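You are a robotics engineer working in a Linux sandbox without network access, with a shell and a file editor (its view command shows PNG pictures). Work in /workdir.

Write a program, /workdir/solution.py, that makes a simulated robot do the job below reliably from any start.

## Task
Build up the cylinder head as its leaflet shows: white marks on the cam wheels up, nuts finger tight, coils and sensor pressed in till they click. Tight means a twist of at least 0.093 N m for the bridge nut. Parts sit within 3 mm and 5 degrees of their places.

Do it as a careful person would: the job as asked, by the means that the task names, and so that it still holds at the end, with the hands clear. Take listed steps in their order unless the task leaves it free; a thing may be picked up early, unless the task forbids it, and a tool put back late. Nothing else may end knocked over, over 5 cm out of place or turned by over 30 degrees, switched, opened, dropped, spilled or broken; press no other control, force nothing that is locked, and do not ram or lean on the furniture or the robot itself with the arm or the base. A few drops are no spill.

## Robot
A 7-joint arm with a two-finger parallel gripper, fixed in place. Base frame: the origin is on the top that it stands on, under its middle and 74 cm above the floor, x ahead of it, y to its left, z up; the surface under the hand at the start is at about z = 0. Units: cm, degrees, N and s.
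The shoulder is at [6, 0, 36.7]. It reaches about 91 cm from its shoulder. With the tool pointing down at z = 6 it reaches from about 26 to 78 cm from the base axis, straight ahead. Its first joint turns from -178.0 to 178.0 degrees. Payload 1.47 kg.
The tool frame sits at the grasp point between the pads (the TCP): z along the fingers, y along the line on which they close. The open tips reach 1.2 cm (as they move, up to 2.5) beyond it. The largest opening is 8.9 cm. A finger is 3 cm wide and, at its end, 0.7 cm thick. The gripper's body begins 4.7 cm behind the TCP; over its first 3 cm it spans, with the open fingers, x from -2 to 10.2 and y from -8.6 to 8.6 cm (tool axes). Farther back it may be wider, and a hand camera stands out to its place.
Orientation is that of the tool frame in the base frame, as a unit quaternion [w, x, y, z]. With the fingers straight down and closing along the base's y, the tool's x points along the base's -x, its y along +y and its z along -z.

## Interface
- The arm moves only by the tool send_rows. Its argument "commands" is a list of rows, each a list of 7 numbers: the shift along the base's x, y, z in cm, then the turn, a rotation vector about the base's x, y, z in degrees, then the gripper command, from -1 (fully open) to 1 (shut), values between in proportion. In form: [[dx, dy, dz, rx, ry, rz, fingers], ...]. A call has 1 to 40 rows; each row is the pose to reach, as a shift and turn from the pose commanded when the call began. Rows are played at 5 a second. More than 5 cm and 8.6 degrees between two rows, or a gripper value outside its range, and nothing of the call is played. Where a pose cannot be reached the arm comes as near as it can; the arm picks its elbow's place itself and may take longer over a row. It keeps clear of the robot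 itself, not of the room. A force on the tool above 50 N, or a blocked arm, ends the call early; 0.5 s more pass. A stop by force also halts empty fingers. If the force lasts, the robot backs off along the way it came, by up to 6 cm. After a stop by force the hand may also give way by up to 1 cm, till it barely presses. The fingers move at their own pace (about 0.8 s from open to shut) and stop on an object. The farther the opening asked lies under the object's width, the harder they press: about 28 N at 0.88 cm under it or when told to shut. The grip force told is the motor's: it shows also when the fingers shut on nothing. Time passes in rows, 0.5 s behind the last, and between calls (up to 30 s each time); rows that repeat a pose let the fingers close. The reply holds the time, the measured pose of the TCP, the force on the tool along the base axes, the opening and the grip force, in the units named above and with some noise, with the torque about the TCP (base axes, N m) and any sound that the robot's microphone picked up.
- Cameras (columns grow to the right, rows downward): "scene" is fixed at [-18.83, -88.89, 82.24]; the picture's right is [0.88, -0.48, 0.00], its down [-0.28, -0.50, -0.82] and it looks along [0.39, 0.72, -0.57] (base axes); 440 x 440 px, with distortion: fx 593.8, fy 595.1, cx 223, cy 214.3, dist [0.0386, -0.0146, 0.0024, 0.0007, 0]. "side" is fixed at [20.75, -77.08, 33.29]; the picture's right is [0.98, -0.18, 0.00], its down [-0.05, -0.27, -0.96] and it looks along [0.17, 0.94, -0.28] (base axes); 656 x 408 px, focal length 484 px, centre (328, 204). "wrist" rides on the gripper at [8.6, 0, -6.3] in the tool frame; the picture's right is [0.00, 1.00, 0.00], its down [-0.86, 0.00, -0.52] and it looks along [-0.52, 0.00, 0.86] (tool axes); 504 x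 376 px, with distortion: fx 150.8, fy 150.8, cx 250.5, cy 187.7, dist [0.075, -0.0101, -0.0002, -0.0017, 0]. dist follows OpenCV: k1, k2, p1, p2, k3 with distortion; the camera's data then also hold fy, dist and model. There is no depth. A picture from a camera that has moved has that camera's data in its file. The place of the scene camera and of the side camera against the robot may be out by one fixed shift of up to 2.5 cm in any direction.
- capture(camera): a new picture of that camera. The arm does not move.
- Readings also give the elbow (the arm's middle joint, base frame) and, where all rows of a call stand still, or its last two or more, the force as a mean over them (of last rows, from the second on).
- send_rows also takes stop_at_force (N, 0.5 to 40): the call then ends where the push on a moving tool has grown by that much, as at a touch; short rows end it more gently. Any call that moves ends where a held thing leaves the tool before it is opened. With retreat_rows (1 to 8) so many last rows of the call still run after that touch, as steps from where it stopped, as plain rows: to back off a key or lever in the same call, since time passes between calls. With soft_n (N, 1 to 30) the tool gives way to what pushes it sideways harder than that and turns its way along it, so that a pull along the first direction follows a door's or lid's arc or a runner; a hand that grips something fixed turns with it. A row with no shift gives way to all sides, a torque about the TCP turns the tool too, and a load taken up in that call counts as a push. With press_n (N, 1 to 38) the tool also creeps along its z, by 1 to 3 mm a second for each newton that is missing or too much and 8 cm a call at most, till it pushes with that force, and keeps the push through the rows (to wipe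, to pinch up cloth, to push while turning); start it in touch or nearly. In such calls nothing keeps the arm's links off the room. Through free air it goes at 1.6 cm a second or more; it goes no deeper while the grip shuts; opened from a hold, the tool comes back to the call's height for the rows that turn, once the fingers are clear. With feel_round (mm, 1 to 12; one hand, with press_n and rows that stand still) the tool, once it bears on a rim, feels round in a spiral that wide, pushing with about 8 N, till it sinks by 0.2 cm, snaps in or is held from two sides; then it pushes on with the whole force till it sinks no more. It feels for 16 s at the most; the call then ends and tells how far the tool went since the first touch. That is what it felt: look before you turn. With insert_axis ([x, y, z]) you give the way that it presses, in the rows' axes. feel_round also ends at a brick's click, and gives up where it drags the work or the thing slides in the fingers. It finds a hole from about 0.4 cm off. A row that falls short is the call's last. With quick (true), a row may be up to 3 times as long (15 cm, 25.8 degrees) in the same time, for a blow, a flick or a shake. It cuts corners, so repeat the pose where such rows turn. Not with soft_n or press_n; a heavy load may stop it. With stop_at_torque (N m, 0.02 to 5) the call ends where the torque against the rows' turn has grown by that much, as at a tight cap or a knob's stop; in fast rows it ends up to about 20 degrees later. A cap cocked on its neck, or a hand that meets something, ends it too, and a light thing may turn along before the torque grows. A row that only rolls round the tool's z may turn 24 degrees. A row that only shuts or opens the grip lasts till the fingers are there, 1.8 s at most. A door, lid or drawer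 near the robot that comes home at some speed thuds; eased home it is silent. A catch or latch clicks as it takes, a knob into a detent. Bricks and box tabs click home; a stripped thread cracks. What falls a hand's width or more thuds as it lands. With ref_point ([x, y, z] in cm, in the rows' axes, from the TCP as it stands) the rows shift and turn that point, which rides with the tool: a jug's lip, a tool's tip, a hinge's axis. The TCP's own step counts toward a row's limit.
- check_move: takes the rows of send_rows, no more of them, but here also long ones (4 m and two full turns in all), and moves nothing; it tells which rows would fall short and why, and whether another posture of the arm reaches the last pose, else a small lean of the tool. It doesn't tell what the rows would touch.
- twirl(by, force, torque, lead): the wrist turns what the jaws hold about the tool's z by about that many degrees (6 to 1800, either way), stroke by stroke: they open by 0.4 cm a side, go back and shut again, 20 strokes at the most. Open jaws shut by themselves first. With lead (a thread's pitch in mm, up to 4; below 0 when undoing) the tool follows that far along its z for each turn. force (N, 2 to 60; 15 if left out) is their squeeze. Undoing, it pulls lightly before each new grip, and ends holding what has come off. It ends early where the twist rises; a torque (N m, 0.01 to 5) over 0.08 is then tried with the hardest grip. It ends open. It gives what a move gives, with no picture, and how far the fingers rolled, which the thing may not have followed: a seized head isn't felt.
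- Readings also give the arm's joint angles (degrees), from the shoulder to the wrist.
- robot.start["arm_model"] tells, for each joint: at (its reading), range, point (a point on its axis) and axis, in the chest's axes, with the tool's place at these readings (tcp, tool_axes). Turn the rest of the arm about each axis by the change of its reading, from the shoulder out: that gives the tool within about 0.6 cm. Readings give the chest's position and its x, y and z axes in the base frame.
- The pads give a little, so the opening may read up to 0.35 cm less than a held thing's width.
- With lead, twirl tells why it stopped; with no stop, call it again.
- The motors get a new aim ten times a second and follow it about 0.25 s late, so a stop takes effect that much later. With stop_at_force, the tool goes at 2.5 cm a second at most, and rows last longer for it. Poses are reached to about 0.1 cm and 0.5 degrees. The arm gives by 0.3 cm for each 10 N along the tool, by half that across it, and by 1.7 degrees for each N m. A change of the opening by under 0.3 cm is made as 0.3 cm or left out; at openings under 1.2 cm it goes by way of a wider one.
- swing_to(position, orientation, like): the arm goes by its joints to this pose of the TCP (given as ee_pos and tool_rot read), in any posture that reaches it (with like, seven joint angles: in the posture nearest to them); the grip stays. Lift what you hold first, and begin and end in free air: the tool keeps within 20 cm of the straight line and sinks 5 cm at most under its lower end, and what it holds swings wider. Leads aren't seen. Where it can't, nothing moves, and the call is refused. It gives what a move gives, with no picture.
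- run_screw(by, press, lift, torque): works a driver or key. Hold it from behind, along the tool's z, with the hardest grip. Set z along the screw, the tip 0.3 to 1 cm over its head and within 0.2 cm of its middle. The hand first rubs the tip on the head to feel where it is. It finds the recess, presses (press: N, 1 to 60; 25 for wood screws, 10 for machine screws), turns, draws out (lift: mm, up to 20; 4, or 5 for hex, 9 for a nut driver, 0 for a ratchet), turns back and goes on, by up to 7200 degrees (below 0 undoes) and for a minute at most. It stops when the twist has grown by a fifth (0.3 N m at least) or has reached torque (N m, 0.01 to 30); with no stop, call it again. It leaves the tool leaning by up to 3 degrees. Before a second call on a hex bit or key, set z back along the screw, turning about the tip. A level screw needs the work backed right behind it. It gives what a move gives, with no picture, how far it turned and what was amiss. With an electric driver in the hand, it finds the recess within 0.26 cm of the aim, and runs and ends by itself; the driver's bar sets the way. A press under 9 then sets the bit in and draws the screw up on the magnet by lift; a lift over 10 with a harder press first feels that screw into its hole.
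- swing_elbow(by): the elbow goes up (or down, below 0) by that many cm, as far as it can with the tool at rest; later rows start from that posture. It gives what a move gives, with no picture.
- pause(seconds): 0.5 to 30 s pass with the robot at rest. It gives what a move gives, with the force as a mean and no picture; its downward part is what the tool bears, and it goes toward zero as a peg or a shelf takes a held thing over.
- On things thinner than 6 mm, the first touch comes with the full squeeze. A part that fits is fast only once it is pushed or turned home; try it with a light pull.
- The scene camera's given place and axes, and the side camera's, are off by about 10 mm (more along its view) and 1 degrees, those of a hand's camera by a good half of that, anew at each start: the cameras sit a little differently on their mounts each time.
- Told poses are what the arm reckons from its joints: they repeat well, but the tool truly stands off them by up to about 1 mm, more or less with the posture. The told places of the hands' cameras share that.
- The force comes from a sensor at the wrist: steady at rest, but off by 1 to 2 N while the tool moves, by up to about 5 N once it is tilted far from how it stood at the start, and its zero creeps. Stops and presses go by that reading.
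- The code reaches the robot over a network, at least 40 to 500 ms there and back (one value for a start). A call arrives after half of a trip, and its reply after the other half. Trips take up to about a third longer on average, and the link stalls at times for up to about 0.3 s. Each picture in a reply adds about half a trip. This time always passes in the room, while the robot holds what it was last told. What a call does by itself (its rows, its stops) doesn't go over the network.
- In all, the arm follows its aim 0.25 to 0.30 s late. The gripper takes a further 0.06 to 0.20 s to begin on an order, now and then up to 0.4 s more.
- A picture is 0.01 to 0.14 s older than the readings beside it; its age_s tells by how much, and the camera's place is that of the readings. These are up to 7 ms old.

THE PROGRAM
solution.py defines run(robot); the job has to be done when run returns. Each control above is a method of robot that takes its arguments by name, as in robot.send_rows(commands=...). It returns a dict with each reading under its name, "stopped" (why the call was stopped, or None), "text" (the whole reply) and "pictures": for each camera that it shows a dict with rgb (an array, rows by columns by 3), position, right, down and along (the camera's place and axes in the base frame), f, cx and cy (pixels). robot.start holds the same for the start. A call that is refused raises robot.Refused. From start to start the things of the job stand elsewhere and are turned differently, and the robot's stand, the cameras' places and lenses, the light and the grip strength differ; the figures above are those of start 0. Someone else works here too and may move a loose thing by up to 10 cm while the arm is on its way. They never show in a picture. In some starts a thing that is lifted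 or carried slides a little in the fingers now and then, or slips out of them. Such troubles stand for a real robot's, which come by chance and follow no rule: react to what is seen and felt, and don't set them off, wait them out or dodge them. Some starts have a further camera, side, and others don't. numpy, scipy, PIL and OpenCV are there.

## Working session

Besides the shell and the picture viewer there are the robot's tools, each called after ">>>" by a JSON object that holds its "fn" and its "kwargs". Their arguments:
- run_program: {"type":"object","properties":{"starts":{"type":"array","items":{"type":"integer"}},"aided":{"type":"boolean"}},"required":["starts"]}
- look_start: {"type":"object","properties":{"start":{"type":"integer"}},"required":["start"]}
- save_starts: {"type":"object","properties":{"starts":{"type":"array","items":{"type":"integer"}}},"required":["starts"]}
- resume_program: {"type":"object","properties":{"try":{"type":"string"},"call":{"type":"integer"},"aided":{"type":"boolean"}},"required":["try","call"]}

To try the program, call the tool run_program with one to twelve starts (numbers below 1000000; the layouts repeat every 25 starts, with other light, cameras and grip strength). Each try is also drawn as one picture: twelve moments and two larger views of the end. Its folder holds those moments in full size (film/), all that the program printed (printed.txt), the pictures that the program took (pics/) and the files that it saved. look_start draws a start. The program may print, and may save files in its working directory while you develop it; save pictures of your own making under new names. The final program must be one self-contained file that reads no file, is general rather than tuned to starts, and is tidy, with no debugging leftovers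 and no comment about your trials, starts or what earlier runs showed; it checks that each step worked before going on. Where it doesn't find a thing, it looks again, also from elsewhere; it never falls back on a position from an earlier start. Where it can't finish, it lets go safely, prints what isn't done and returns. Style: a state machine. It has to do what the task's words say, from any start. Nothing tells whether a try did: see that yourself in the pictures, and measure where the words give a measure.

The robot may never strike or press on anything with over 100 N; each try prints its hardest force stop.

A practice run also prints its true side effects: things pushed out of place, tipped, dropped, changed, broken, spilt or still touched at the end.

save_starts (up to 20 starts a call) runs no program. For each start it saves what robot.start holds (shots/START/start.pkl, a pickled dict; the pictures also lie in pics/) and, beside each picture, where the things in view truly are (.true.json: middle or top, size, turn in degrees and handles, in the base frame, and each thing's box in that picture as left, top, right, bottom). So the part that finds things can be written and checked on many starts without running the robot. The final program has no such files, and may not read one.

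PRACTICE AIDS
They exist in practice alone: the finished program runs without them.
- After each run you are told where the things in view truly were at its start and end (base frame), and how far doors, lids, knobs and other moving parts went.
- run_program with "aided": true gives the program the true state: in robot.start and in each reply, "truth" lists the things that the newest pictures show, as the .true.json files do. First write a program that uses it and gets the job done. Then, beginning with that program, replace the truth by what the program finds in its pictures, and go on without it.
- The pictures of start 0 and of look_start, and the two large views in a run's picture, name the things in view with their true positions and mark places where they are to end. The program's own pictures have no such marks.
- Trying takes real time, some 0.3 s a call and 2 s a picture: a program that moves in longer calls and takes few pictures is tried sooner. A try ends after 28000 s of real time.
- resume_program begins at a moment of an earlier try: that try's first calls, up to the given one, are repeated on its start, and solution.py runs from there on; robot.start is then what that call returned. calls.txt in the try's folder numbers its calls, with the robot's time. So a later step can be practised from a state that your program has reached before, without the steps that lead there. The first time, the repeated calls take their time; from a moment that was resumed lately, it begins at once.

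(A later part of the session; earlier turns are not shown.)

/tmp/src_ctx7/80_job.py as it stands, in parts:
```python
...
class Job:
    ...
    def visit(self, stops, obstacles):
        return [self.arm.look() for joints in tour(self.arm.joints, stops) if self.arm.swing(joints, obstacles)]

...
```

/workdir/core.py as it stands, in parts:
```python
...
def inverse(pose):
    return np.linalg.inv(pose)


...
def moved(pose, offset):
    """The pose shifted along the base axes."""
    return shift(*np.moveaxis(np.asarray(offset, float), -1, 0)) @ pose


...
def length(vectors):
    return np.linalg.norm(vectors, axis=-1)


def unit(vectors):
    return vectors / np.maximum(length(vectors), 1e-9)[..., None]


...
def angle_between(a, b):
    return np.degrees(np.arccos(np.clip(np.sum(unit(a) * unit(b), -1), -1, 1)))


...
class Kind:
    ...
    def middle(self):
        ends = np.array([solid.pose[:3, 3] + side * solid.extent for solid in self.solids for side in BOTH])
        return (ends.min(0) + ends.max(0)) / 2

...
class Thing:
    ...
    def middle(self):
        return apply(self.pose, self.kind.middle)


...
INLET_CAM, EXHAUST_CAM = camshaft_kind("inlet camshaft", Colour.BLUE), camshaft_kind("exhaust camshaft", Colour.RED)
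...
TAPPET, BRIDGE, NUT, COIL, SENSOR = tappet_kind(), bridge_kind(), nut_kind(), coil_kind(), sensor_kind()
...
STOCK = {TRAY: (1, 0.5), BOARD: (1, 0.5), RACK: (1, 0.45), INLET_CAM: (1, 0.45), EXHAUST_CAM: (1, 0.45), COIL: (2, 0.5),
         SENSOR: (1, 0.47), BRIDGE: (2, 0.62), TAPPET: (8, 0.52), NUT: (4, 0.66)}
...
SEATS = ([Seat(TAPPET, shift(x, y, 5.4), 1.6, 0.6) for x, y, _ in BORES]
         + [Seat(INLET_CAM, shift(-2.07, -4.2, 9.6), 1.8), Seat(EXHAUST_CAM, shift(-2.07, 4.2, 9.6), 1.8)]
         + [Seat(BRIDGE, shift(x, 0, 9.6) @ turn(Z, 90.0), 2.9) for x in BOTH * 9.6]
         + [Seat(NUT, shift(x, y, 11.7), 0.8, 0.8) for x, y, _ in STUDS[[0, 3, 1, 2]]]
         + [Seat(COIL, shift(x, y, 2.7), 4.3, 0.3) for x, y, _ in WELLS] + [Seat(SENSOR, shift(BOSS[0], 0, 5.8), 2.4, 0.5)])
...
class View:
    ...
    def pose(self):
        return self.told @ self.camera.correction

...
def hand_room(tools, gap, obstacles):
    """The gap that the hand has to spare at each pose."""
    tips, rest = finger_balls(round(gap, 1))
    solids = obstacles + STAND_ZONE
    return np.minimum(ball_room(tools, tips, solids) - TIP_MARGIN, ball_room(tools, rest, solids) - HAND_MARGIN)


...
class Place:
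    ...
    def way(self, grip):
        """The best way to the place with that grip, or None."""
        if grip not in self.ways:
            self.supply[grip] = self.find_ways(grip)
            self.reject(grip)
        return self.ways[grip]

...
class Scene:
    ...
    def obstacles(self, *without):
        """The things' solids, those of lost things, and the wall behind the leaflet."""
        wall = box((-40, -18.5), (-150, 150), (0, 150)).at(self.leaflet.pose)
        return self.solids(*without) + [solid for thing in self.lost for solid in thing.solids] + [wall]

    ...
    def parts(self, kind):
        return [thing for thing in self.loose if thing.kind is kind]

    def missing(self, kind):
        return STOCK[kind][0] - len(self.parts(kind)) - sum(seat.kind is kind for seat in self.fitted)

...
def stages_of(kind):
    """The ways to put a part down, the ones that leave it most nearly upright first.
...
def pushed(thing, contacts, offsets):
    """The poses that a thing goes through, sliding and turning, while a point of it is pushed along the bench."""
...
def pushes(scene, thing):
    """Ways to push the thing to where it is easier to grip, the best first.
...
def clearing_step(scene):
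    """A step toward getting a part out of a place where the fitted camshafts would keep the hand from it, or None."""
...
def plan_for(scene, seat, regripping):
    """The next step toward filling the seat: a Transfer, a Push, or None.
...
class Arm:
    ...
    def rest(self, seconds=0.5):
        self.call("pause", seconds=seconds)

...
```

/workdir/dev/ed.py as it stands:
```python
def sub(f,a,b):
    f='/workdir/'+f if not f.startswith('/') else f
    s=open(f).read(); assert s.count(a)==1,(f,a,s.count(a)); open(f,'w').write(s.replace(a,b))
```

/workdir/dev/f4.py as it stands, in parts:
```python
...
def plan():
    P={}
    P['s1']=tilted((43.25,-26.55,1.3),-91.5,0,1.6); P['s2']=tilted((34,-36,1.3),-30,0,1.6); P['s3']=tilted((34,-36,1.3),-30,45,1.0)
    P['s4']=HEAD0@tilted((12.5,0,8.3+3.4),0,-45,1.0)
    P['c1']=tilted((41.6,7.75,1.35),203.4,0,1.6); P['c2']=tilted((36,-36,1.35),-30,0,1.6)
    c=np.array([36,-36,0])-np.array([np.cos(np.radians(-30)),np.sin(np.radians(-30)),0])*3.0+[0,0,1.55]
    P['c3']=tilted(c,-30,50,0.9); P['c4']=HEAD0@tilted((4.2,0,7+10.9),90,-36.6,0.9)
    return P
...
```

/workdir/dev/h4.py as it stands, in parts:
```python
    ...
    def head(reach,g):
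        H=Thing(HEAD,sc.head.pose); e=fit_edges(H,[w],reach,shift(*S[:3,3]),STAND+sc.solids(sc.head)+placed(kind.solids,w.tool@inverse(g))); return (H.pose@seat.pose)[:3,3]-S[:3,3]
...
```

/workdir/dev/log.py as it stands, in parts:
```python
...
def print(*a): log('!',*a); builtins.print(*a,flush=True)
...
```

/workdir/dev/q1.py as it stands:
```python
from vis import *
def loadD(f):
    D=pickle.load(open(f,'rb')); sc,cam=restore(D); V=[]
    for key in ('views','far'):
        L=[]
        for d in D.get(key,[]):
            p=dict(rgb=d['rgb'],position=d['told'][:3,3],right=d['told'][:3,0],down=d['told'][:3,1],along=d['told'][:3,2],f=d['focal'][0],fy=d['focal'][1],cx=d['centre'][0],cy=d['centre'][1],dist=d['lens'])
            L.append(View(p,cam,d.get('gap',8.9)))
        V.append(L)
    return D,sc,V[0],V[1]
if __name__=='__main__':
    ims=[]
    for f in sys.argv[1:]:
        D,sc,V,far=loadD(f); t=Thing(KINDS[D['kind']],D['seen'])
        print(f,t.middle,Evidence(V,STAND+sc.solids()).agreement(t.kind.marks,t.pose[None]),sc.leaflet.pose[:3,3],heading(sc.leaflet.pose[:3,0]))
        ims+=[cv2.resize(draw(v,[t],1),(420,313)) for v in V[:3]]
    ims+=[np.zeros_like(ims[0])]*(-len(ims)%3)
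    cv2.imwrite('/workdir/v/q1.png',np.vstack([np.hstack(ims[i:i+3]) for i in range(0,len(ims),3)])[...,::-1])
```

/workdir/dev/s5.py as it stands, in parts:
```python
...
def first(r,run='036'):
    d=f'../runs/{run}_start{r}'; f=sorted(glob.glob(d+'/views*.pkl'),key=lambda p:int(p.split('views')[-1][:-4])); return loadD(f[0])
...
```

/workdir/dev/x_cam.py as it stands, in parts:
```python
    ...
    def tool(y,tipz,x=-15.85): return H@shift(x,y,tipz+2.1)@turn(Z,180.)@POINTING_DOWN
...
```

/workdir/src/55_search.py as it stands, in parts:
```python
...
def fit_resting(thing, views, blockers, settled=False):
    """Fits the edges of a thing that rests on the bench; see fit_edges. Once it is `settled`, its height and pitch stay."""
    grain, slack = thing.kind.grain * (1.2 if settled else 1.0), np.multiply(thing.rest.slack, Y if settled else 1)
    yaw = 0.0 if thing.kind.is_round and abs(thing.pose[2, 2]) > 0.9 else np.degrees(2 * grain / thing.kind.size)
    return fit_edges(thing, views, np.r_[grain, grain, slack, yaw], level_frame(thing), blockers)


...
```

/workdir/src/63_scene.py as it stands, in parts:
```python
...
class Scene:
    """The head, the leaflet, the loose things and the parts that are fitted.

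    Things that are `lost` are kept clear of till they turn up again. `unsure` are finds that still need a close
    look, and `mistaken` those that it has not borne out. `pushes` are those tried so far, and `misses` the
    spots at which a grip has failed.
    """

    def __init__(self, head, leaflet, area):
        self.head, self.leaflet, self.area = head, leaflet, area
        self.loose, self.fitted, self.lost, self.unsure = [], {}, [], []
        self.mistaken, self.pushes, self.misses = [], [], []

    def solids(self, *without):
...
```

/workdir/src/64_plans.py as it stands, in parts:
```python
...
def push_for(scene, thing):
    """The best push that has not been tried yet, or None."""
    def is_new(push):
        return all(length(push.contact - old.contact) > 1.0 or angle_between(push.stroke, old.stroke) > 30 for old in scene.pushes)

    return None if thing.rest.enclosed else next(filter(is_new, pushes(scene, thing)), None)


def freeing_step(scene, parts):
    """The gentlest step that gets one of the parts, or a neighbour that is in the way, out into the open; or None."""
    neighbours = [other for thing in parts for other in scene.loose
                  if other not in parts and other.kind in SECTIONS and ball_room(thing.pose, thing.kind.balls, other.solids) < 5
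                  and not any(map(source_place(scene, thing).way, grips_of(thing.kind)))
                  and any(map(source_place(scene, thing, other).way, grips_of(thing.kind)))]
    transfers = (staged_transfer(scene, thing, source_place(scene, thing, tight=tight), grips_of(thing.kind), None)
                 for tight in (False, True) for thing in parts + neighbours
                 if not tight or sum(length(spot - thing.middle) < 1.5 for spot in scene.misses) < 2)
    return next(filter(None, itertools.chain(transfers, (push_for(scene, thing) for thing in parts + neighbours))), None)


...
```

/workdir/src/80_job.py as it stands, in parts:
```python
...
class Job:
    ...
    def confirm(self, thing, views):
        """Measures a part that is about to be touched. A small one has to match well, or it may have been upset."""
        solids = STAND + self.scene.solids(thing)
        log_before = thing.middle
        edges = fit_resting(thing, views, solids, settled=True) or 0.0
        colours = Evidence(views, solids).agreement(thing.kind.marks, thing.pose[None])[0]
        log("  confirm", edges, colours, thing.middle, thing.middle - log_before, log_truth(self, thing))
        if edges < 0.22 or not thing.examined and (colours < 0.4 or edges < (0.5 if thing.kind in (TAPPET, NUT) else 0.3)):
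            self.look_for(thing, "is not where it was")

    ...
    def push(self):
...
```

```bash
cd /workdir; sed -n 278,340p src/80_job.py; cat src/70_arm.py; grep -n "def grown" -A8 src/10_geometry.py
```

```text
    def pick(self):
        arm, plan, thing = self.arm, self.plan, self.plan.thing
        while True:
            way = plan.start.way(plan.grip)
            if way is None:
                plan.grip.cost += 1.0
                raise Setback(f"the {thing.kind.name} is out of reach")
            arm.set_fingers(way.opening)
            if self.arrive(way.empty, way.tool):
                break
            plan.start.reject(plan.grip)
        tool = self.approach(thing, way.empty, way.tool)
        tool = moved(tool, max(0.1 - hand_room(tool, way.opening, [BENCH]), 0) * Z)
        arm.align(moved(tool, 2.0 * unit(way.empty.stops[0][:3, 3] - way.tool[:3, 3])))
        if not arm.get_to(tool):
            plan.grip.cost += 0.5
            self.look_for(thing, "has something in the fingers' way")
        arm.set_fingers(0.0)
        log("  shut", arm.gap, plan.grip.width, arm.pose[:3, 3] - tool[:3, 3], arm.force)
        if abs(arm.gap + 0.05 - plan.grip.width) > 0.4:
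            arm.set_fingers(way.opening)
            plan.grip.cost += 0.5
            self.look_for(thing, "was not gripped as planned")
        self.scene.loose.remove(thing)
        view, held = arm.look(), Thing(thing.kind, thing.pose @ inverse(plan.start.pose) @ way.part)
        self.grip = replace(plan.grip, tool=inverse(pose_as_gripped(held, view, STAND + self.scene.solids())) @ view.tool)
        log_hand(self, view, "ref")
        self.misfits, arm.clicked, carried_by = 0, False, arm.pose[:3, 3] - way.tool[:3, 3]
        arm.trail = [moved(stop, carried_by * [1, 1, 0]) for stop in way.loaded.stops[::-1]]
        arm.retreat()
        return State.CARRY

    def holds(self):
        return self.arm.gap > 0.7

    def look_at_grip(self):
        """Brings the held part's pose in the fingers up to date, and returns the view that shows it."""
        view, kind = self.arm.look(), self.plan.thing.kind
        if not self.holds():
            raise Setback(f"the {kind.name} slipped out")
        log_hand(self, view, "now")
        held = seen_in_fingers(Thing(kind, view.tool @ inverse(self.grip.tool)), view)
        self.grip = replace(self.grip, tool=inverse(held.pose) @ view.tool)
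        if abs(self.arm.gap - self.grip.width) > 0.8 or held.score < 0.2:
            self.misfits = max(self.misfits, MISFITS_TO_DISTRUST)
        return view

    def has_slid(self):
        """Whether the held part sits too differently from what was planned."""
        error = inverse(self.plan.grip.tool) @ self.grip.tool
        return length(error[:3, 3]) > 0.45 or length(turn_between(np.eye(4), error)) > 5

    def carry(self):
        arm, plan, thing = self.arm, self.plan, self.plan.thing
        self.look_at_grip()
        if self.has_slid():
            plan.grip = replace(self.grip, fits=can_fit(thing.kind, self.grip.tool))
        for _ in range(6):
            if not plan.end.way(plan.grip) or not plan.stage and (not plan.grip.fits or self.misfits >= MISFITS_TO_REGRIP):
                thing.pose = arm.pose @ inverse(self.grip.tool)
                detour = staged_transfer(self.scene, thing, None, [plan.grip], None)
                if detour is None:


# ---------------------------------------------------------------------------------------------------------
# Driving the arm
# ---------------------------------------------------------------------------------------------------------

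class Setback(Exception):
    """A step did not work out; the job goes on from what is seen and felt then."""


class Refusal(Setback):
    """The robot would not make a move."""


class Arm:
    """Moves the tool to poses in the base frame and keeps the newest readings."""

    def __init__(self, robot):
        self.robot, self.trail, self.clicked = robot, [], False
        self.read(robot.start)
        self.opening = FULL_GAP if self.gap > FULL_GAP - 0.3 else self.gap
        self.camera = Camera(inverse(self.pose) @ camera_pose(robot.start["pictures"]["wrist"]))

    def read(self, reply):
        w, x, y, z = reply["tool_rot"]
        self.pose = shift(*reply["ee_pos"])
        self.pose[:3, :3] = Rotation.from_quat([x, y, z, w]).as_matrix()
        self.joints, self.force = np.array(reply["joint angles"], float), np.array(reply["ft_force"], float)
        self.torque, self.gap, self.stopped = np.array(reply["torque"], float), reply["finger_gap"], reply.get("stopped")
        self.clicked |= bool(re.search(r"heard.*(snap|click)", reply.get("text", "")))

    def call(self, control, **arguments):
        """Runs one of the robot's controls; tells whether it ran to its end."""
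        try:
            self.read(getattr(self.robot, control)(**arguments))
        except self.robot.Refused as refusal:
            raise Refusal(f"{control} was refused: {refusal}") from None
        return not self.stopped

    def rows(self, stops, step):
        """Rows that lead from the first of the stops through the others."""
        poses, first = [], stops[0]
        for start, end in zip(stops, stops[1:]):
            count = max(length(end[:3, 3] - start[:3, 3]) / step, length(turn_between(start, end)) / 8.2, 1)
            poses += list(blend(start, end, spread(0, 1, 1 / count)[1:]))
        fingers = float(np.clip(1 - self.opening / 4.46, -1, 1))
        return [[*map(float, pose[:3, 3] - first[:3, 3]), *map(float, turn_between(first, pose)), fingers] for pose in poses]

    def line(self, *stops, step=2.5, **options):
        """Goes straight from stop to stop, by `step` a row; tells whether nothing stopped it."""
        for stop in stops:
            while len(rows := self.rows([self.pose, stop], step)) > 40:
                if not self.call("send_rows", commands=rows[:36], **options):
                    return False
            if not self.call("send_rows", commands=rows, **options):
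                return False
        return True

    def sweep(self, poses, **options):
        """Goes from the first of the poses through the others in one move; tells whether nothing stopped it."""
        return self.call("send_rows", commands=self.rows(poses, 2.5), **options)

    def go(self, *stops, step=2.5):
        if not self.line(*stops, step=step):
            raise Setback(f"the arm was stopped: {self.stopped}")

    def feel(self, *stops, force=5.0, step=0.2):
        """Goes slowly through the stops till it touches something; tells whether it did."""
        return not self.line(*stops, step=step, stop_at_force=force)

    def get_to(self, target):
        """Feels its way to a pose; tells whether it got there, or at least nearly, before it touched something."""
        if self.feel(target, force=4, step=0.25):
            if length(self.pose[:3, 3] - target[:3, 3]) > 0.35:
                return False
            self.go(moved(self.pose, 0.12 * Z))
        return True

    def press(self, force):
        """Pushes down harder and harder, till a part clicks home, the force is reached or the tool slides; then eases off.

        The arm yields sideways under the load, which would cock the part, so the tool is steered back each time.
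        """
        start = self.pose
        for _ in range(22):
            off = (self.pose - start)[:3, 3]
            if self.clicked or self.force[2] > force or off[2] < -1.5:
                break
            if not self.sweep(moved(self.pose, np.outer(np.linspace(0, 1, 8), -off * [1, 1, 0] - 0.16 * Z))):
                break
            log_last = off, self.force
        log("  push", (self.pose - start)[:3, 3], self.force, self.clicked, locals().get("log_last"))
        for _ in range(4):
            if self.force[2] > 4:
                self.sweep(moved(self.pose, np.outer(np.linspace(0, 1, 8), 0.03 * self.force[2] * Z)))

    def descend(self, *stops):
        """Goes through the stops with care, and keeps the way back."""
        for stop in stops:
            self.trail.append(self.pose)
            if self.feel(stop, force=8, step=0.5):
                raise Setback(f"the hand was stopped on its way down: {self.stopped}")

    def retreat(self):
        """Goes back up the way that was kept."""
        while self.trail:
            stop = self.trail.pop()
            self.go(stop, step=0.8 if length(stop[:3, 3] - self.pose[:3, 3]) < 5 else 2.0)

    def reaches(self, stops):
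        rows = self.rows([self.pose, *stops], 4.5)
        return not self.robot.check_move(commands=rows[::-1][::len(rows) // 40 + 1][::-1]).get("would fall short")

    def stand(self, rows=1, **options):
        return self.sweep([self.pose] * (rows + 1), **options)

    def set_fingers(self, opening):
        if opening != self.opening:
            self.opening = opening
            self.stand(2)

    def rest(self, seconds=0.5):
        self.call("pause", seconds=seconds)

    def align(self, target, tolerance=0.03):
        """Goes with care to a pose in free air and takes out what the arm is off by."""
        for _ in range(3):
            if self.feel(target, force=8, step=0.3):
                raise Setback(f"the hand was stopped on its way: {self.stopped}")
            self.rest()
            if length(self.pose[:3, 3] - target[:3, 3]) < tolerance and length(turn_between(self.pose, target)) < 0.2:
                break

    def look(self):
        self.rest()
        return View(self.robot.capture(camera="wrist")["pictures"]["wrist"], self.camera, self.gap)

    def hop(self, joints):
        tool = tool_pose(joints)
        x, y, z, w = map(float, Rotation.from_matrix(tool[:3, :3]).as_quat())
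        if not self.call("swing_to", position=tool[:3, 3].tolist(), orientation=[w, x, y, z], like=joints.tolist()):
            raise Setback(f"the arm was stopped: {self.stopped}")

    def swing(self, goal, obstacles, load=NO_LOAD):
        """Goes to a posture by hops short enough that the robot keeps to the planned path; tells whether it found one."""
        barred = []
        for longest in (65, 45, 30, 30):
            path = swing_path(self.joints, goal, self.gap, load, obstacles, barred)
            if path is None:
                break
            try:
                for end in path:
                    start = self.joints
                    for share in spread(0, 1, longest / max(joint_distance(start, end), longest))[1:]:
                        self.hop(start + share * (end - start))
                return True
            except Refusal:
                barred += [np.array([self.joints, end])] * (longest < 65)
        return False
101:    def grown(self, margin):
102-        return Solid(self.pose, self.half + margin, self.round)
103-
104-    def local(self, points):
105-        return (points - self.pose[:3, 3]) @ self.pose[:3, :3]
106-
107-    def distance(self, points):
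108-        """Signed distance of the points from the surface."""
109-        local = np.abs(self.local(points))
```

```bash
cd /workdir; cat src/10_geometry.py | sed -n 90,221p; cat dev/s5.py; cat dev/r7.py; cat dev/ed.py
```

```text
    half: np.ndarray
    round: bool = False

    @property
    def extent(self):
        """Half the size of the box along the frame's axes that holds it."""
        return np.abs(self.pose[:3, :3]) @ self.half

    def at(self, pose):
        return Solid(pose @ self.pose, self.half, self.round)

    def grown(self, margin):
        return Solid(self.pose, self.half + margin, self.round)

    def local(self, points):
        return (points - self.pose[:3, 3]) @ self.pose[:3, :3]

    def distance(self, points):
        """Signed distance of the points from the surface."""
        local = np.abs(self.local(points))
        if self.round:
            over = [np.hypot(local[..., 0], local[..., 1]) - self.half[0], local[..., 2] - self.half[2]]
        else:
            over = [local[..., k] - self.half[k] for k in range(3)]
        return np.sqrt(sum(np.maximum(o, 0) ** 2 for o in over)) + np.minimum(np.maximum.reduce(over), 0)

    def entry(self, eye, rays):
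        """How many of its own lengths each ray from the eye goes till it meets the solid; infinite if it misses."""
        start, way = self.local(eye), rays @ self.pose[:3, :3] + 1e-9
        near, far = -(np.copysign(self.half, way) + start) / way, (np.copysign(self.half, way) - start) / way
        enter, leave = np.maximum.reduce(near.T), np.minimum.reduce(far.T)
        if self.round:
            a, b = way[:, 0] ** 2 + way[:, 1] ** 2, way[:, :2] @ start[:2]
            root = np.sqrt(np.maximum(b * b - a * (start[:2] @ start[:2] - self.half[0] ** 2), 0))
            enter, leave = np.maximum(enter, (-b - root) / a), np.minimum(leave, (-b + root) / a)
        return np.where((enter < leave) & (leave > 0), enter, np.inf)

    def edges(self, eye, step):
        """Points on the edges, and on a cylinder's outline as the eye sees it, and the edges' directions there."""
        def inner(half):
            return spread(-half, half, step / 2 if half < step else step)[1:-1]

        if self.round:
            radius, eye = self.half[0], self.local(eye)
            count = max(16, int(2 * np.pi * radius / step))
            rim, rim_z = product(np.arange(count) * 2 * np.pi / count, np.unique([-self.half[2], self.half[2]]))
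            opening = np.arccos(min(radius / length(eye[:2] + 1e-9), 1.0))
            side, side_z = product(np.arctan2(eye[1], eye[0]) + np.array([-opening, opening]), inner(self.half[2]))
            angle = np.r_[rim, side]
            points = np.stack([radius * np.cos(angle), radius * np.sin(angle), np.r_[rim_z, side_z]], -1)
            ways = np.r_[np.cross(Z, points[:len(rim)]) / radius, np.tile(Z, (len(side), 1))]
        else:
            lines = [np.stack(product(*[inner(h) if k == axis else np.unique([-h, h]) for k, h in enumerate(self.half)]), -1)
                     for axis in range(3)]
            points, ways = np.concatenate(lines), np.repeat(np.eye(3), [len(line) for line in lines], 0)
        return apply(self.pose, points), ways @ self.pose[:3, :3].T

    def balls(self, largest=1.5):
        """Rows of (x, y, z, radius): balls that line the solid from within."""
        radius = min(self.half.min(), largest)
        inner = self.half - radius
        if self.round:
            count = max(4, int(np.ceil(2 * np.pi * inner[0] / (1.2 * radius)))) if inner[0] > 0.01 else 1
            angle, z = product(np.arange(count) * 2 * np.pi / count, spread(-inner[2], inner[2], 1.2 * radius))
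            centres = np.stack([inner[0] * np.cos(angle), inner[0] * np.sin(angle), z], -1)
        else:
            centres = np.stack(product(*[spread(-h, h, 1.4 * radius) for h in inner]), -1)
            centres = centres[(np.abs(centres) > inner - 1e-6).any(-1)]
        return np.c_[apply(self.pose, centres), np.full(len(centres), radius)]


def box(xs, ys, zs):
    spans = np.array([xs, ys, zs], float)
    return Solid(shift(*spans.mean(1)), np.abs(spans[:, 1] - spans[:, 0]) / 2)


def cylinder(radius, zs, x=0.0, y=0.0):
    return Solid(shift(x, y, np.mean(zs)), np.array([radius, radius, abs(zs[1] - zs[0]) / 2]), True)


def circle(radius, z, x=0.0, y=0.0):
    return cylinder(radius, (z, z), x, y)


def rod(radius, xs, y=0.0, z=0.0):
    return cylinder(radius, xs).at(shift(0, y, z) @ turn(Y, 90.0))


def lattice(xs=0.0, ys=0.0, zs=0.0):
    return np.stack(product(xs, ys, zs), -1).astype(float)


def ring(radius, z, count=8):
    return apply(turn(Z, np.arange(count) * 360.0 / count), [radius, 0, z])


def placed(solids, pose):
    return [solid.at(pose) for solid in solids]


def hidden(eye, points, solids):
    """Which of the points lie behind a solid, as the eye sees them."""
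    covered = np.zeros(len(points), bool)
    if len(points) and solids:
        rays = points - eye
        middles, sizes = np.array([s.pose[:3, 3] for s in solids]) - eye, length(np.array([s.half for s in solids]))
        nearest = np.clip(middles @ rays.T / np.sum(rays ** 2, 1), 0, 1)[..., None] * rays
        for k in np.flatnonzero(length(nearest - middles[:, None]).min(1) < sizes):
            covered |= solids[k].entry(eye, rays) < 1
    return covered


def balls_of(solids):
    return np.concatenate([solid.balls() for solid in solids])


def clearance(centres, radii, solids, enough=6.0):
    """For each set of balls (last but one axis), the least gap to the solids; gaps over `enough` are cut off."""
    flat = centres.reshape(-1, 3)
    radii = np.broadcast_to(radii, centres.shape[:-1]).ravel()
    gaps = np.full(len(flat), float(enough))
    reach = enough + radii.max(initial=0.0)
    low, high = flat.min(0, initial=np.inf) - reach, flat.max(0, initial=-np.inf) + reach
    for solid in solids:
        middle, extent = solid.pose[:3, 3], solid.extent
        if (middle + extent < low).any() or (middle - extent > high).any():
            continue
        near = np.flatnonzero(np.abs(flat[:, 2] - middle[2]) < extent[2] + reach)
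        for axis in (0, 1):
            near = near[np.abs(flat[near, axis] - middle[axis]) < extent[axis] + reach]
        gaps[near] = np.minimum(gaps[near], solid.distance(flat[near]) - radii[near])
    return gaps.reshape(centres.shape[:-1]).min(-1)
from q1 import *
def first(r,run='036'):
    d=f'../runs/{run}_start{r}'; f=sorted(glob.glob(d+'/views*.pkl'),key=lambda p:int(p.split('views')[-1][:-4])); return loadD(f[0])
CASES=((102,BRIDGE,(17.8,11.8)),(109,SENSOR,(18.5,12.7)),(105,NUT,(35.8,-5)),(105,SENSOR,(33.7,-5.6)),(73,SENSOR,(33,-18.5)))
def near(sc,k,m): return min(sc.parts(k),key=lambda t:length(t.middle[:2]-m))
def diag(sc,t,*ign):
        P=source_place(sc,t,*ign); cnt=dict(ch=0,hand=0,post=0,empty=0,loaded=0); best=-9
        for g in grips_of(t.kind):
            parts=P.choices(g)
            if not len(parts): continue
            cnt['ch']+=1; tools=parts@g.tool
            r=np.minimum(hand_room(tools,g.width+NARROW,P.obstacles+[BENCH]),hand_room(tools,g.width,P.obstacles)); best=max(best,r.max())
            if r.max()<=0: continue
            cnt['hand']+=1; tools=tools[r>0]; j,c=best_postures(tools,P.obstacles+[BENCH],load_of(t.kind,g))
            if not np.isfinite(c).any(): continue
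            cnt['post']+=1; k=np.argmin(c)
            if not P.lane(tools[k],j[k],g.width+NARROW,NO_LOAD): continue
            cnt['empty']+=1
            if P.lane(tools[k],j[k],g.width,load_of(t.kind,g)): cnt['loaded']+=1
        return cnt,round(best,2)
if __name__=='__main__':
    ims=[]
    for r,k,m in CASES[:4]:
        D,sc,V,_=first(r); t=near(sc,k,m); print(r,k.name,t.middle,round(heading(lying_axis(t))),diag(sc,t),diag(sc,t,*[x for x in sc.loose if x.kind in SECTIONS]))
        if r!=105 or k is NUT:
            im=mosaic(V,sc.loose+[sc.head],None,.075,lim=(t.middle[:2]-18,t.middle[:2]+18),marks=[t.middle])[:480,:480].copy(); hi=t.middle[:2]+18
            px=lambda p:np.stack([(hi[1]-p[...,1])/.075,(hi[0]-p[...,0])/.075],-1).astype(np.int32)
            cv2.polylines(im,[px(np.array([[13.6,-13.1],[13.6,22.1],[-13.6,22.1],[-13.6,-13.1]]))],True,(255,0,255),1); ims.append(im)
    cv2.imwrite('/workdir/v/q1.png',np.hstack(ims)[...,::-1])
from vis import *
from q4 import drag_states
def solve(sc,fn,most=6):
    out=[]
    for step in range(most):
        t0=time.time(); p=fn(); dt=time.time()-t0
        if not isinstance(p,Push):
            out.append(('OK '+p.thing.kind.name if p else 'NONE')+(' stage' if p and p.stage else '')+' %.0fs'%dt); return p is not None,out
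        sc.pushes.append(p); d=unit(p.stroke*[1,1,0]); h0=heading(lying_axis(p.thing))
        p.thing.pose=pushed(p.thing,p.contact[None],(p.stroke*[.8,.8,0] if p.by_top else p.stroke-d)[None])[-1,0]
        out.append(f'{"top" if p.by_top else "push"} {p.thing.kind.name} c{p.contact} s{p.stroke[:2]} lean{angle_between(p.visit.tool[:3,2],-Z):.0f} -> {p.thing.middle[:2]} turn{wrap(heading(lying_axis(p.thing))-h0):.0f} {dt:.0f}s')
    return False,out
if __name__=='__main__':
  for d,n,sc,seat,t in drag_states():
    sc.loose=[x for x in sc.loose if x.kind is not t.kind or x is t]; p0=t.pose
    ok,out=solve(sc,lambda:plan_for(sc,seat,False)); print(d,t.kind.name,ok); print('   '+'\n   '.join(out))
    t.pose=p0; sc.pushes=[]; sc.fitted={s:x for s,x in sc.fitted.items() if s.kind is TAPPET}
    ok,out=solve(sc,lambda:clearing_step(sc)); print('  early:'); print('   '+'\n   '.join(out))
def sub(f,a,b):
    f='/workdir/'+f if not f.startswith('/') else f
    s=open(f).read(); assert s.count(a)==1,(f,a,s.count(a)); open(f,'w').write(s.replace(a,b))
```

```bash
cd /workdir; sed -n 255,278p src/80_job.py; cat src/50_fit.py | sed -n 1,122p
```

```text
        views.append(self.arm.look())
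        self.confirm(thing, views)
        return thing.pose @ held_as

    def push(self):
        arm, push, visit = self.arm, self.plan, self.plan.visit
        self.scene.pushes.append(push)
        arm.set_fingers(0.0)
        if not self.arrive(visit.lane, visit.tool):
            raise Setback(f"the {push.thing.kind.name} is out of reach")
        tool = self.approach(push.thing, visit.lane, visit.tool)
        arm.trail.append(arm.pose)
        if arm.get_to(tool):
            tool = arm.pose
            arm.trail.append(tool)
            if not push.by_top:
                arm.feel(moved(tool, push.stroke), force=9, step=0.25)
            elif arm.feel(moved(tool, -0.9 * Z), force=3, step=0.1):
                arm.trail.append(moved(tool, push.stroke * [1, 1, 0]))
                arm.stand(4, press_n=4, insert_axis=[0, 0, -1])
                arm.line(moved(arm.pose, push.stroke * [1, 1, 0]), step=0.3, press_n=4, insert_axis=[0, 0, -1])
        log("  pushed", arm.pose[:3, 3] - tool[:3, 3], arm.force, arm.stopped)
        self.look_for(push.thing, "was pushed out, to be gripped")



# ---------------------------------------------------------------------------------------------------------
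# Measuring a thing's pose by its edges
# ---------------------------------------------------------------------------------------------------------

EDGE_STEP = 0.5
CLEAR_EDGE = 0.07


def nudge(values):
    """The pose that shifts by the first three values and turns by the last three."""
    return moved(turn(values[..., 3:]), values[..., :3])


def edges_in_sight(view, thing, blockers):
    """Points on those of the thing's edges that the view shows, and the edges' directions, in the thing's frame."""
    kind, eye = thing.kind, apply(inverse(thing.pose), view.eye)
    outlines = [*kind.outlines, *kind.flanks] if abs(thing.pose[2, 2]) < 0.8 else kind.outlines
    points, ways = (np.concatenate(both) for both in zip(*[solid.edges(eye, 0.55 * kind.grain) for solid in outlines]))
    shown = np.flatnonzero(view.sees(apply(thing.pose, points), blockers))
    shown = shown[~hidden(eye, points[shown], [solid.grown(-0.02) for solid in kind.solids])]
    return points[shown], ways[shown]


def edge_profiles(view, pose, points, ways, frame, span):
    """For each edge point: the picture's contrast across that edge, to `span` pixels either way, and the
    pixels by which the point moves across it for nudges of the thing (in `frame`) and of the camera."""
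    points, ways, axes = apply(pose, points), ways @ pose[:3, :3].T, view.pose[:3, :3]
    local = view.local(points)
    pixels = view.pixels(local)
    slope = np.stack([(view.pixels(local + 0.01 * axis) - pixels) / 0.01 for axis in np.eye(3)], -1)
    along = unit(np.einsum("nij,nj->ni", slope, ways @ axes))
    across = along[:, ::-1] * [1, -1]
    offsets = np.arange(-span - EDGE_STEP, span + 1.5 * EDGE_STEP, EDGE_STEP)
    spots = (pixels[:, None, None] + offsets[:, None, None] * across[:, None, None]
             + np.array([-1.0, 0, 1])[:, None] * along[:, None, None])
    colours = sample(view.rgb, spots).mean(2)
    contrast = length(colours[:, 2:] - colours[:, :-2]) / (colours[:, 1:-1].mean((1, 2))[:, None] + 40) / np.sqrt(3)
    pull = np.einsum("ni,nij->nj", across, slope)
    push = pull @ axes.T @ frame[:3, :3]
    levers = apply(inverse(frame), points)
    return contrast, np.c_[push, np.radians(np.cross(levers, push)), -pull, -np.radians(np.cross(local, pull))]


def best_nudge(contrast, motion, span):
    """The nudge, in units of its reach, that lays most edge points on contrast: a search that narrows down."""
    strength = contrast ** 2 / (contrast ** 2 + CLEAR_EDGE ** 2)
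    strength = (strength - strength.mean(1, keepdims=True)).astype(np.float32)
    random = np.random.default_rng(0)
    best = np.zeros((1, motion.shape[1]))
    for width, blur in ((0.55, 2.0), (0.25, 1.5), (0.12, 1.0), (0.05, 0.7), (0.02, 0.7)):
        tries = np.r_[best, np.clip(best[random.integers(len(best), size=400)]
                                    + width * random.normal(size=(400, motion.shape[1])), -1.2, 1.2)]
        columns = np.clip(np.rint((tries @ motion.T + span) / EDGE_STEP), 0, strength.shape[1] - 1).astype(int)
        scores = cv2.GaussianBlur(strength, (9, 1), blur)[np.arange(len(strength)), columns].mean(1)
        best = tries[np.argsort(0.01 * np.sum(tries ** 2, 1) - scores)[:8]]
    return best[0]


def nearest_edges(contrast, span):
    """For each profile, the offset in pixels of the clear edge nearest its middle, and how clear that is (0 to 1)."""
    before, middle, after = contrast[:, :-2], contrast[:, 1:-1], contrast[:, 2:]
    offsets = np.arange(1, contrast.shape[1] - 1) * EDGE_STEP - span
    offsets = offsets + EDGE_STEP * 0.5 * (after - before) / np.maximum(2 * middle - before - after, 1e-6)
    strength = np.where((middle >= before) & (middle > after), middle ** 2 / (middle ** 2 + CLEAR_EDGE ** 2), 0)
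    chosen = np.arange(len(contrast)), np.argmax(strength / (1 + (offsets / 1.2) ** 2), 1)
    return np.clip(offsets[chosen], -span, span), strength[chosen]


def fit_edges(thing, views, reach, frame=None, blockers=(), camera_reach=np.zeros(6)):
    """Moves the thing, and the camera's correction, until the thing's edges lie on those in the views.

    `reach` tells how far the thing may be off along and about the axes of `frame` (by default the base axes at
    its middle). Returns the share of its edges that are then found, or None if too little of it is in sight.
    """
    frame = shift(*thing.middle) if frame is None else frame
    reach, camera = np.r_[reach, camera_reach].astype(float), views[0].camera
    free, done = reach > 0, np.zeros(12)
    for turn_number, span in enumerate((10, 2.5, 2.5, 2.5, 2.5)):
        if turn_number < 2:
            seen = [(view, edges_in_sight(view, thing, blockers)) for view in views]
            if sum(len(points) for _, (points, _) in seen) < 12:
                return None
        profiles = [edge_profiles(view, thing.pose, *edges, frame, span) for view, edges in seen if len(edges[0])]
        contrast, motion = (np.concatenate(both) for both in zip(*profiles))
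        motion, step = (motion * reach)[:, free], np.zeros(12)
        offsets, strength = nearest_edges(contrast, span)
        if span == 10 and free.any():
            thinned = slice(None, None, len(contrast) // 600 + 1)
            step[free] = best_nudge(contrast[thinned], motion[thinned], span)
        elif free.any():
            for _ in range(4):
                weights = strength / (1 + ((offsets - motion @ step[free]) / 0.5) ** 2) / 0.6 ** 2
                step[free] = np.linalg.solve(motion.T * weights @ motion + np.eye(free.sum()),
                                             motion.T * weights @ offsets - done[free])
        done += step
        thing.pose = frame @ nudge((step * reach)[:6]) @ inverse(frame) @ thing.pose
        camera.correction = camera.correction @ nudge((step * reach)[6:])
    return float(np.mean(strength * (np.abs(offsets - motion @ step[free]) < 0.9)))


def pad_frame(tool):
    """A frame between the pads: y along the line on which they close, z as nearly straight down as they let a part slide."""
    return tool @ shift(z=1.5) @ turn(Y, np.degrees(np.arctan2(-tool[2, 0], -tool[2, 2])))


def pose_as_gripped(thing, view, blockers):
    """A part's pose once the fingers have shut on it, which may have pushed it aside."""
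    sway = 0.0 if thing.kind.size < 2.5 else 1.5
    fit_edges(thing, [view], [0.08, 0.25, 0, sway, 0, sway], pad_frame(view.tool), blockers)
    return thing.pose


def seen_in_fingers(thing, view):
    """A held part, scored by its edges. It counts as having slid only where that explains the view clearly better."""
    kind, frame, slid = thing.kind, pad_frame(view.tool), Thing(thing.kind, thing.pose)
    steady = fit_edges(Thing(kind, thing.pose), [view], [0.05, 0.05, 0, 0, 0, 0], frame) or 0.0
    edges = fit_edges(slid, [view], [0.2, 0.08, 0.9, 1.0, min(1.5 * kind.size, 10), 0.5], frame) or 0.0
    if kind in CAMS:
        edges = fit_edges(slid, [view], [0.2, 0.3, 0.3, 8, 2, 1], slid.pose) or 0.0
    return replace(slid, score=edges) if edges > max(1.3 * steady + 0.05, 0.35) else replace(thing, score=steady)
```

```bash
cd /workdir/dev; export OMP_NUM_THREADS=1; cat > e1.py <<'EOF'
from ed import sub
sub('src/63_scene.py','''    look, and `mistaken` those that it has not borne out. `pushes` are those tried so far, and `misses` the
    spots at which a grip has failed.''','''    look, and `mistaken` those that it has not borne out. `pushes` are those tried so far, and `picks` the
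    spots at which a grip has been tried.''')
sub('src/63_scene.py','self.mistaken, self.pushes, self.misses = [], [], []','self.mistaken, self.pushes, self.picks = [], [], []')
sub('src/64_plans.py','for spot in scene.misses) < 2)','for spot in scene.picks) < 3)')
sub('src/64_plans.py','''    """The best push that has not been tried yet, or None."""
    def is_new(push):
        return all(length(push.contact - old.contact) > 1.0 or angle_between(push.stroke, old.stroke) > 30 for old in scene.pushes)
''','''    """The best push that has not been tried yet, or None. Tries made before a close look at the thing do not count."""
    def is_new(push):
        return all(length(push.contact - old.contact) > 1.0 or angle_between(push.stroke, old.stroke) > 30
                   for old in scene.pushes if old.thing.examined or not thing.examined)
''')
sub('src/80_job.py','''        arm, plan, thing = self.arm, self.plan, self.plan.thing
        while True:''','''        arm, plan, thing = self.arm, self.plan, self.plan.thing
        self.scene.picks.append(thing.middle)
        while True:''')
sub('src/80_job.py','''        edges = fit_resting(thing, views, solids, settled=True) or 0.0
        colours =''','''        edges = fit_resting(thing, views, solids, settled=True)
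        if edges is None and thing.examined:
            return
        edges, colours = edges or 0.0,''')
sub('src/80_job.py','''        """Measures a part that is about to be touched. A small one has to match well, or it may have been upset."""''',
'''        """Measures a part that is about to be touched. Unless it was just examined, it has to be in sight and match well."""''')
EOF
python3 e1.py; cd ..; grep -n "def confirm" -A14 src/80_job.py; grep -n "def fit_resting" -A22 src/55_search.py; ./build.sh dev/log.py; cat dev/q1.py | head -40; cat dev/vis.py | head -50
```

```text
195:    def confirm(self, thing, views):
196-        """Measures a part that is about to be touched. Unless it was just examined, it has to be in sight and match well."""
197-        solids = STAND + self.scene.solids(thing)
198-        log_before = thing.middle
199-        edges = fit_resting(thing, views, solids, settled=True)
200-        if edges is None and thing.examined:
201-            return
202-        edges, colours = edges or 0.0, Evidence(views, solids).agreement(thing.kind.marks, thing.pose[None])[0]
203-        log("  confirm", edges, colours, thing.middle, thing.middle - log_before, log_truth(self, thing))
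204-        if edges < 0.22 or not thing.examined and (colours < 0.4 or edges < (0.5 if thing.kind in (TAPPET, NUT) else 0.3)):
205-            self.look_for(thing, "is not where it was")
206-
207-    def locate_head(self, views):
208-        """The head's pose as the views show it round the seat, or as it was if they do not tell."""
209-        scene, head = self.scene, self.scene.assembly()
139:def fit_resting(thing, views, blockers, settled=False):
140-    """Fits the edges of a thing that rests on the bench; see fit_edges. Once it is `settled`, its height and pitch stay."""
141-    grain, slack = thing.kind.grain * (1.2 if settled else 1.0), np.multiply(thing.rest.slack, Y if settled else 1)
142-    yaw = 0.0 if thing.kind.is_round and abs(thing.pose[2, 2]) > 0.9 else np.degrees(2 * grain / thing.kind.size)
143-    return fit_edges(thing, views, np.r_[grain, grain, slack, yaw], level_frame(thing), blockers)
144-
145-
146-def overlap(thing, solids):
147-    """How deep the thing reaches into the solids, apart from the end of it that stands in a holder."""
148-    centres, radii = apply(thing.pose, thing.kind.balls[:, :3]), thing.kind.balls[:, 3]
149-    free = centres[:, 2] > thing.rest.enclosed
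150-    return -clearance(centres[free], radii[free], solids, 0.0)
151-
152-
153-def has_room(thing, solids, leeway=0.9):
154-    return bool(overlap(thing, solids) < leeway)
155-
156-
157-def find(kind, evidence, area, count=1):
158-    """Up to `count` things of the kind that both colours and edges bear out; each gets its `score`."""
159-    likely, found = [], []
160-    for colours, thing in candidates(kind, evidence, area, count + 3):
161-        if colours > 0.5 and len(likely) < 2 * count + 4 and has_room(thing, evidence.solids, 1.6):
2934 solution.py
from vis import *
def loadD(f):
    D=pickle.load(open(f,'rb')); sc,cam=restore(D); V=[]
    for key in ('views','far'):
        L=[]
        for d in D.get(key,[]):
            p=dict(rgb=d['rgb'],position=d['told'][:3,3],right=d['told'][:3,0],down=d['told'][:3,1],along=d['told'][:3,2],f=d['focal'][0],fy=d['focal'][1],cx=d['centre'][0],cy=d['centre'][1],dist=d['lens'])
            L.append(View(p,cam,d.get('gap',8.9)))
        V.append(L)
    return D,sc,V[0],V[1]
if __name__=='__main__':
    ims=[]
    for f in sys.argv[1:]:
        D,sc,V,far=loadD(f); t=Thing(KINDS[D['kind']],D['seen'])
        print(f,t.middle,Evidence(V,STAND+sc.solids()).agreement(t.kind.marks,t.pose[None]),sc.leaflet.pose[:3,3],heading(sc.leaflet.pose[:3,0]))
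        ims+=[cv2.resize(draw(v,[t],1),(420,313)) for v in V[:3]]
    ims+=[np.zeros_like(ims[0])]*(-len(ims)%3)
    cv2.imwrite('/workdir/v/q1.png',np.vstack([np.hstack(ims[i:i+3]) for i in range(0,len(ims),3)])[...,::-1])
import sys,pickle,time,json,glob
sys.path.insert(0,'/workdir'); sys.path.insert(0,'/workdir/dev')
from core import *
import core
from geo import sheet, pk
np.set_printoptions(linewidth=200,suppress=True,precision=2)
core.log=lambda *a:None; core.log_tilt=lambda *a:''
def draw(view,things,scale=2,crop=None,colour=(255,0,0),blockers=(),size=None):
    pts=[]
    for t in things:
        sh=t.kind; eye=apply(inverse(t.pose),view.eye)
        P=np.concatenate([s.edges(eye,0.55*sh.grain)[0] for s in sh.outlines]); P=P[~hidden(eye,P,[s.grown(-.02) for s in sh.solids])]
        P=apply(t.pose,P); P=P[view.sees(P,blockers)]; pts.append(view.pixels(view.local(P)))
    uv=np.concatenate(pts) if pts else np.zeros((0,2)); im=view.rgb; o=np.zeros(2)
    if crop is not None and len(uv):
        mid=(uv.min(0)+uv.max(0))/2; h=int(max(np.ptp(uv,axis=0).max()/2+crop,16)); o=np.round(mid-h).astype(int)
        im=cv2.copyMakeBorder(im,400,400,400,400,0)[o[1]+400:o[1]+400+2*h,o[0]+400:o[0]+400+2*h]
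        if size: scale=size/(2*h)
    elif crop is not None: return np.zeros((size or 50,size or 50,3),np.uint8)
    im=np.ascontiguousarray(cv2.resize(im,None,fx=scale,fy=scale,interpolation=cv2.INTER_CUBIC))
    for p in (uv-o+.5)*scale-.5: cv2.circle(im,(int(round(p[0]*4)),int(round(p[1]*4))),4,colour,-1,cv2.LINE_AA,2)
    return im
def truth(s):
    T={}
    for f in sorted(glob.glob(f'/workdir/shots/{s%25}/pics/*.true.json')):
        for t in json.load(open(f))['things']: T[(t['name'],tuple(t['centre']))]=t
    return list(T.values())

def survey(s):
    f=glob.glob(f'/workdir/runs/0*_start{s}/survey.pkl')[0]; cam=Camera(CAMERA_MOUNT)
    st=pickle.load(open(f'/workdir/shots/{s}/start.pkl','rb'))
    w,x,y,z=st['tool_rot']; T=shift(*st['ee_pos']); T[:3,:3]=Rotation.from_quat([x,y,z,w]).as_matrix()
    cam.mount=inverse(T)@camera_pose(st['pictures']['wrist'])
    V=[View(p,cam,8.9) for p in pickle.load(open(f,'rb'))]; cam.balance(V); return V
PAL=np.array([(90,50,20),(255,220,0),(130,130,130),(-50,-50,0),(-80,-80,60),(125,125,125),(255,0,0),(0,200,255),(0,255,0),(255,120,255)])/255
def false(v): return np.clip(np.einsum('chw,ck->hwk',np.array([v.colours[c] for c in Colour],float),PAL),0,255).astype(np.uint8)
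KINDS={k.name:k for k in (HEAD,LEAFLET,RACK,TRAY,BOARD,INLET_CAM,EXHAUST_CAM,TAPPET,BRIDGE,NUT,COIL,SENSOR)}
def load(s):
    V=survey2(s) if glob.glob(f'/workdir/runs/0*_start{s}/survey2.pkl') else survey(s); T,c,a=pickle.load(open(f'/workdir/dev/inv{s}.pkl','rb')); V[0].camera.correction=c
    return V,[Thing(KINDS[n],p,KINDS[n].rests[r],sc) for n,p,sc,r in T],Area(a)
def mosaic(V,things,area=None,res=.18,z=1.5,marks=(),lim=None):
    lo,hi=(area.hull.min_bound-3,area.hull.max_bound+3) if lim is None else map(np.array,lim)
    xs=np.arange(hi[0],lo[0],-res); ys=np.arange(hi[1],lo[1],-res); P=lattice(xs,ys,z)
    best=np.zeros(len(P)); im=np.zeros((len(P),3)); big=STAND[:1]+STAND[3:]+[t.solids[0] for t in things if t.kind is LEAFLET]
    for v in V:
        d=P-v.eye; w=(-d[:,2]/length(d))**2/length(d); uv=v.pixels(v.local(P)); ok=v.inside(uv); c,r=(uv*ok[:,None]).astype(int).T
        w=w*ok*(length(d)<v.depths(v.hand+big)[r//2,c//2]); m=w>best; best[m]=w[m]
        g=110/np.median(v.rgb[...,1][v.colours[Colour.BENCH]>200]) if (v.colours[Colour.BENCH]>200).any() else 1
        im[m]=sample(v.rgb,uv[m])*g
    im=np.ascontiguousarray(np.clip(im,0,255).reshape(len(xs),len(ys),3).astype(np.uint8))
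```

```bash
cd /workdir/dev; export OMP_NUM_THREADS=1; grep -n "def restore" -A22 vis.py; cat > t1.py <<'EOF'
from s5 import *
def step_once(sc,p,seat):
    t=p.thing
    if isinstance(p,Push):
        sc.pushes.append(p); d=unit(p.stroke*[1,1,0]); m=t.middle
        sc.loose.remove(t); t=replace(t,examined=True); sc.loose.append(t)
        t.pose=pushed(t,p.contact[None],(p.stroke*[.8,.8,0] if p.by_top else p.stroke-d)[None])[-1,0]
        return f'{"top" if p.by_top else "push"} {t.kind.name} {m[:2]} lean{angle_between(p.visit.tool[:3,2],-Z):.0f} -> {t.middle[:2]}'
    sc.picks.append(t.middle); sc.loose.remove(t); w=p.end.way(p.grip); room=hand_room(p.start.way(p.grip).tool,p.start.way(p.grip).opening,sc.obstacles())
    if p.stage:
        n=Thing(t.kind,moved(w.part,-p.stage.height*Z),p.stage.rest)
        if p.stage is not stages_of(t.kind)[0]: n.pose=w.part@inverse(p.stage.pose)@p.stage.rest.pose
        sc.loose.append(n); return f'stage {t.kind.name} {t.middle[:2]} room{room:.2f} -> {n.middle[:2]} up{n.pose[2,2]:.1f} cost{p.cost:.1f}'
    sc.fitted[seat]=Thing(seat.kind,sc.head.pose@seat.pose); return f'fit {t.kind.name} {p.cost:.1f}'
def whole(sc,quiet=True,skip=lambda seat:False):
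    out=[]
    for seat in SEATS:
        if seat in sc.fitted: continue
        if skip(seat) and not (seat.kind is INLET_CAM):
            t=sc.parts(seat.kind)[0]; sc.loose.remove(t); sc.fitted[seat]=Thing(seat.kind,sc.head.pose@seat.pose); continue
        reg=False
        for n in range(9):
            t0=time.time()
            p=(seat.kind is INLET_CAM and n<5 and clearing_step(sc)) or plan_for(sc,seat,reg); dt=time.time()-t0
            if p is None: out.append(f'NONE {seat.kind.name} {dt:.0f}s'); return False,out
            s=step_once(sc,p,seat); reg=reg or s.startswith('stage')
            if not s.startswith('fit') or dt>8: out.append(s+f' {dt:.0f}s')
            if seat in sc.fitted: break
        else: out.append('LOOP'); return False,out
    return True,out
if __name__=='__main__':
    for r in sys.argv[1:]:
        D,sc,V,_=first(int(r)); sc.picks=[]
        print(r,{k.name:sc.missing(k) for k in STOCK if sc.missing(k)}); ok,out=whole(sc,skip=lambda s:s.kind is TAPPET); print(ok); print('   '+'\n   '.join(out),flush=True)
EOF
(python3 t1.py 102 109 > o1.txt 2>&1 &) ; timeout 550 python3 t1.py 105 73 > o2.txt 2>&1; sleep 5; cat o1.txt o2.txt
```

```text
67:def restore(D):
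68-    f=lambda n,p,sc,r:Thing(KINDS[n],p,KINDS[n].rests[r] if isinstance(r,int) else Rest(*r),sc); S=D['scene']; area=Area(S['area']); area.inset=1.0
69-    sc=Scene(f(*S['head']),f(*S['leaflet']),area); sc.loose=[f(*t) for t in S['loose']]; sc.fitted={SEATS[k]:f(*t) for k,t in S['fitted'].items()}
70-    return sc,Camera(D['mount'],D['correction'],D['gains'])
71-def unpack(d,cam):
72-    p=dict(rgb=d['rgb'],position=d['told'][:3,3],right=d['told'][:3,0],down=d['told'][:3,1],along=d['told'][:3,2],f=d['focal'][0],fy=d['focal'][1],cx=d['centre'][0],cy=d['centre'][1],dist=d['lens'])
73-    return View(p,cam,d.get('gap',8.9))
74-def captures(run): return [int(l.split()[0]) for l in open(f'/workdir/runs/{run}/calls.txt') if l.split()[-1]=='capture']
75-def pic(run,n,cam,gap=8.9):
76-    from PIL import Image
77-    fs=sorted(glob.glob(f'/workdir/runs/{run}/pics/*_wrist.json'),key=lambda f:int(f.split('/')[-1].split('_')[0]))[1:]
78-    f=fs[captures(run).index(n)][:-5]
79-    p=json.load(open(f+'.json')); p['rgb']=np.array(Image.open(f+'.png').convert('RGB')); return View(p,cam,gap)
80-def kth(run,k,cam,gap=8.9):
81-    from PIL import Image
82-    fs=sorted(glob.glob(f'/workdir/runs/{run}/pics/*_wrist.json'),key=lambda f:int(f.split('/')[-1].split('_')[0]))[1:]
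83-    f=fs[k][:-5]; p=json.load(open(f+'.json')); p['rgb']=np.array(Image.open(f+'.png').convert('RGB')); return View(p,cam,gap)
102 {}
True
   push bridge [17.79 11.8 ] lean35 -> [19.78 15.47] 12s
   stage bridge [19.78 15.47] room0.58 -> [ 38.05 -30.47] up1.0 cost7.9 2s
   stage nut [ 83.94 -12.19] room1.40 -> [ 33.13 -32.95] up1.0 cost5.2 0s
105 {}
True
   stage nut [35.81 -5.  ] room-0.07 -> [ 1.93 45.47] up1.0 cost3.2 5s
   stage sensor [33.69 -5.59] room0.21 -> [ 1.93 45.47] up0.0 cost5.0 5s
73 {'coil': 1}
False
   stage nut [38.6  -1.89] room0.30 -> [11.82 44.18] up1.0 cost6.6 1s
   stage coil [ 52.85 -26.61] room1.89 -> [11.82 44.18] up0.1 cost4.5 4s
   NONE coil 0s
```

```bash
cd /workdir/dev; sleep 30; cat o1.txt; pgrep -af t1.py
```

```text
102 {}
True
   push bridge [17.79 11.8 ] lean35 -> [19.78 15.47] 12s
   stage bridge [19.78 15.47] room0.58 -> [ 38.05 -30.47] up1.0 cost7.9 2s
   stage nut [ 83.94 -12.19] room1.40 -> [ 33.13 -32.95] up1.0 cost5.2 0s
109 {}
True
   stage sensor [18.51 12.7 ] room-0.31 -> [ 9.35 51.61] up0.0 cost6.0 6s
   stage coil [42.35  8.19] room1.82 -> [ 6.87 36.62] up0.1 cost4.4 4s
```

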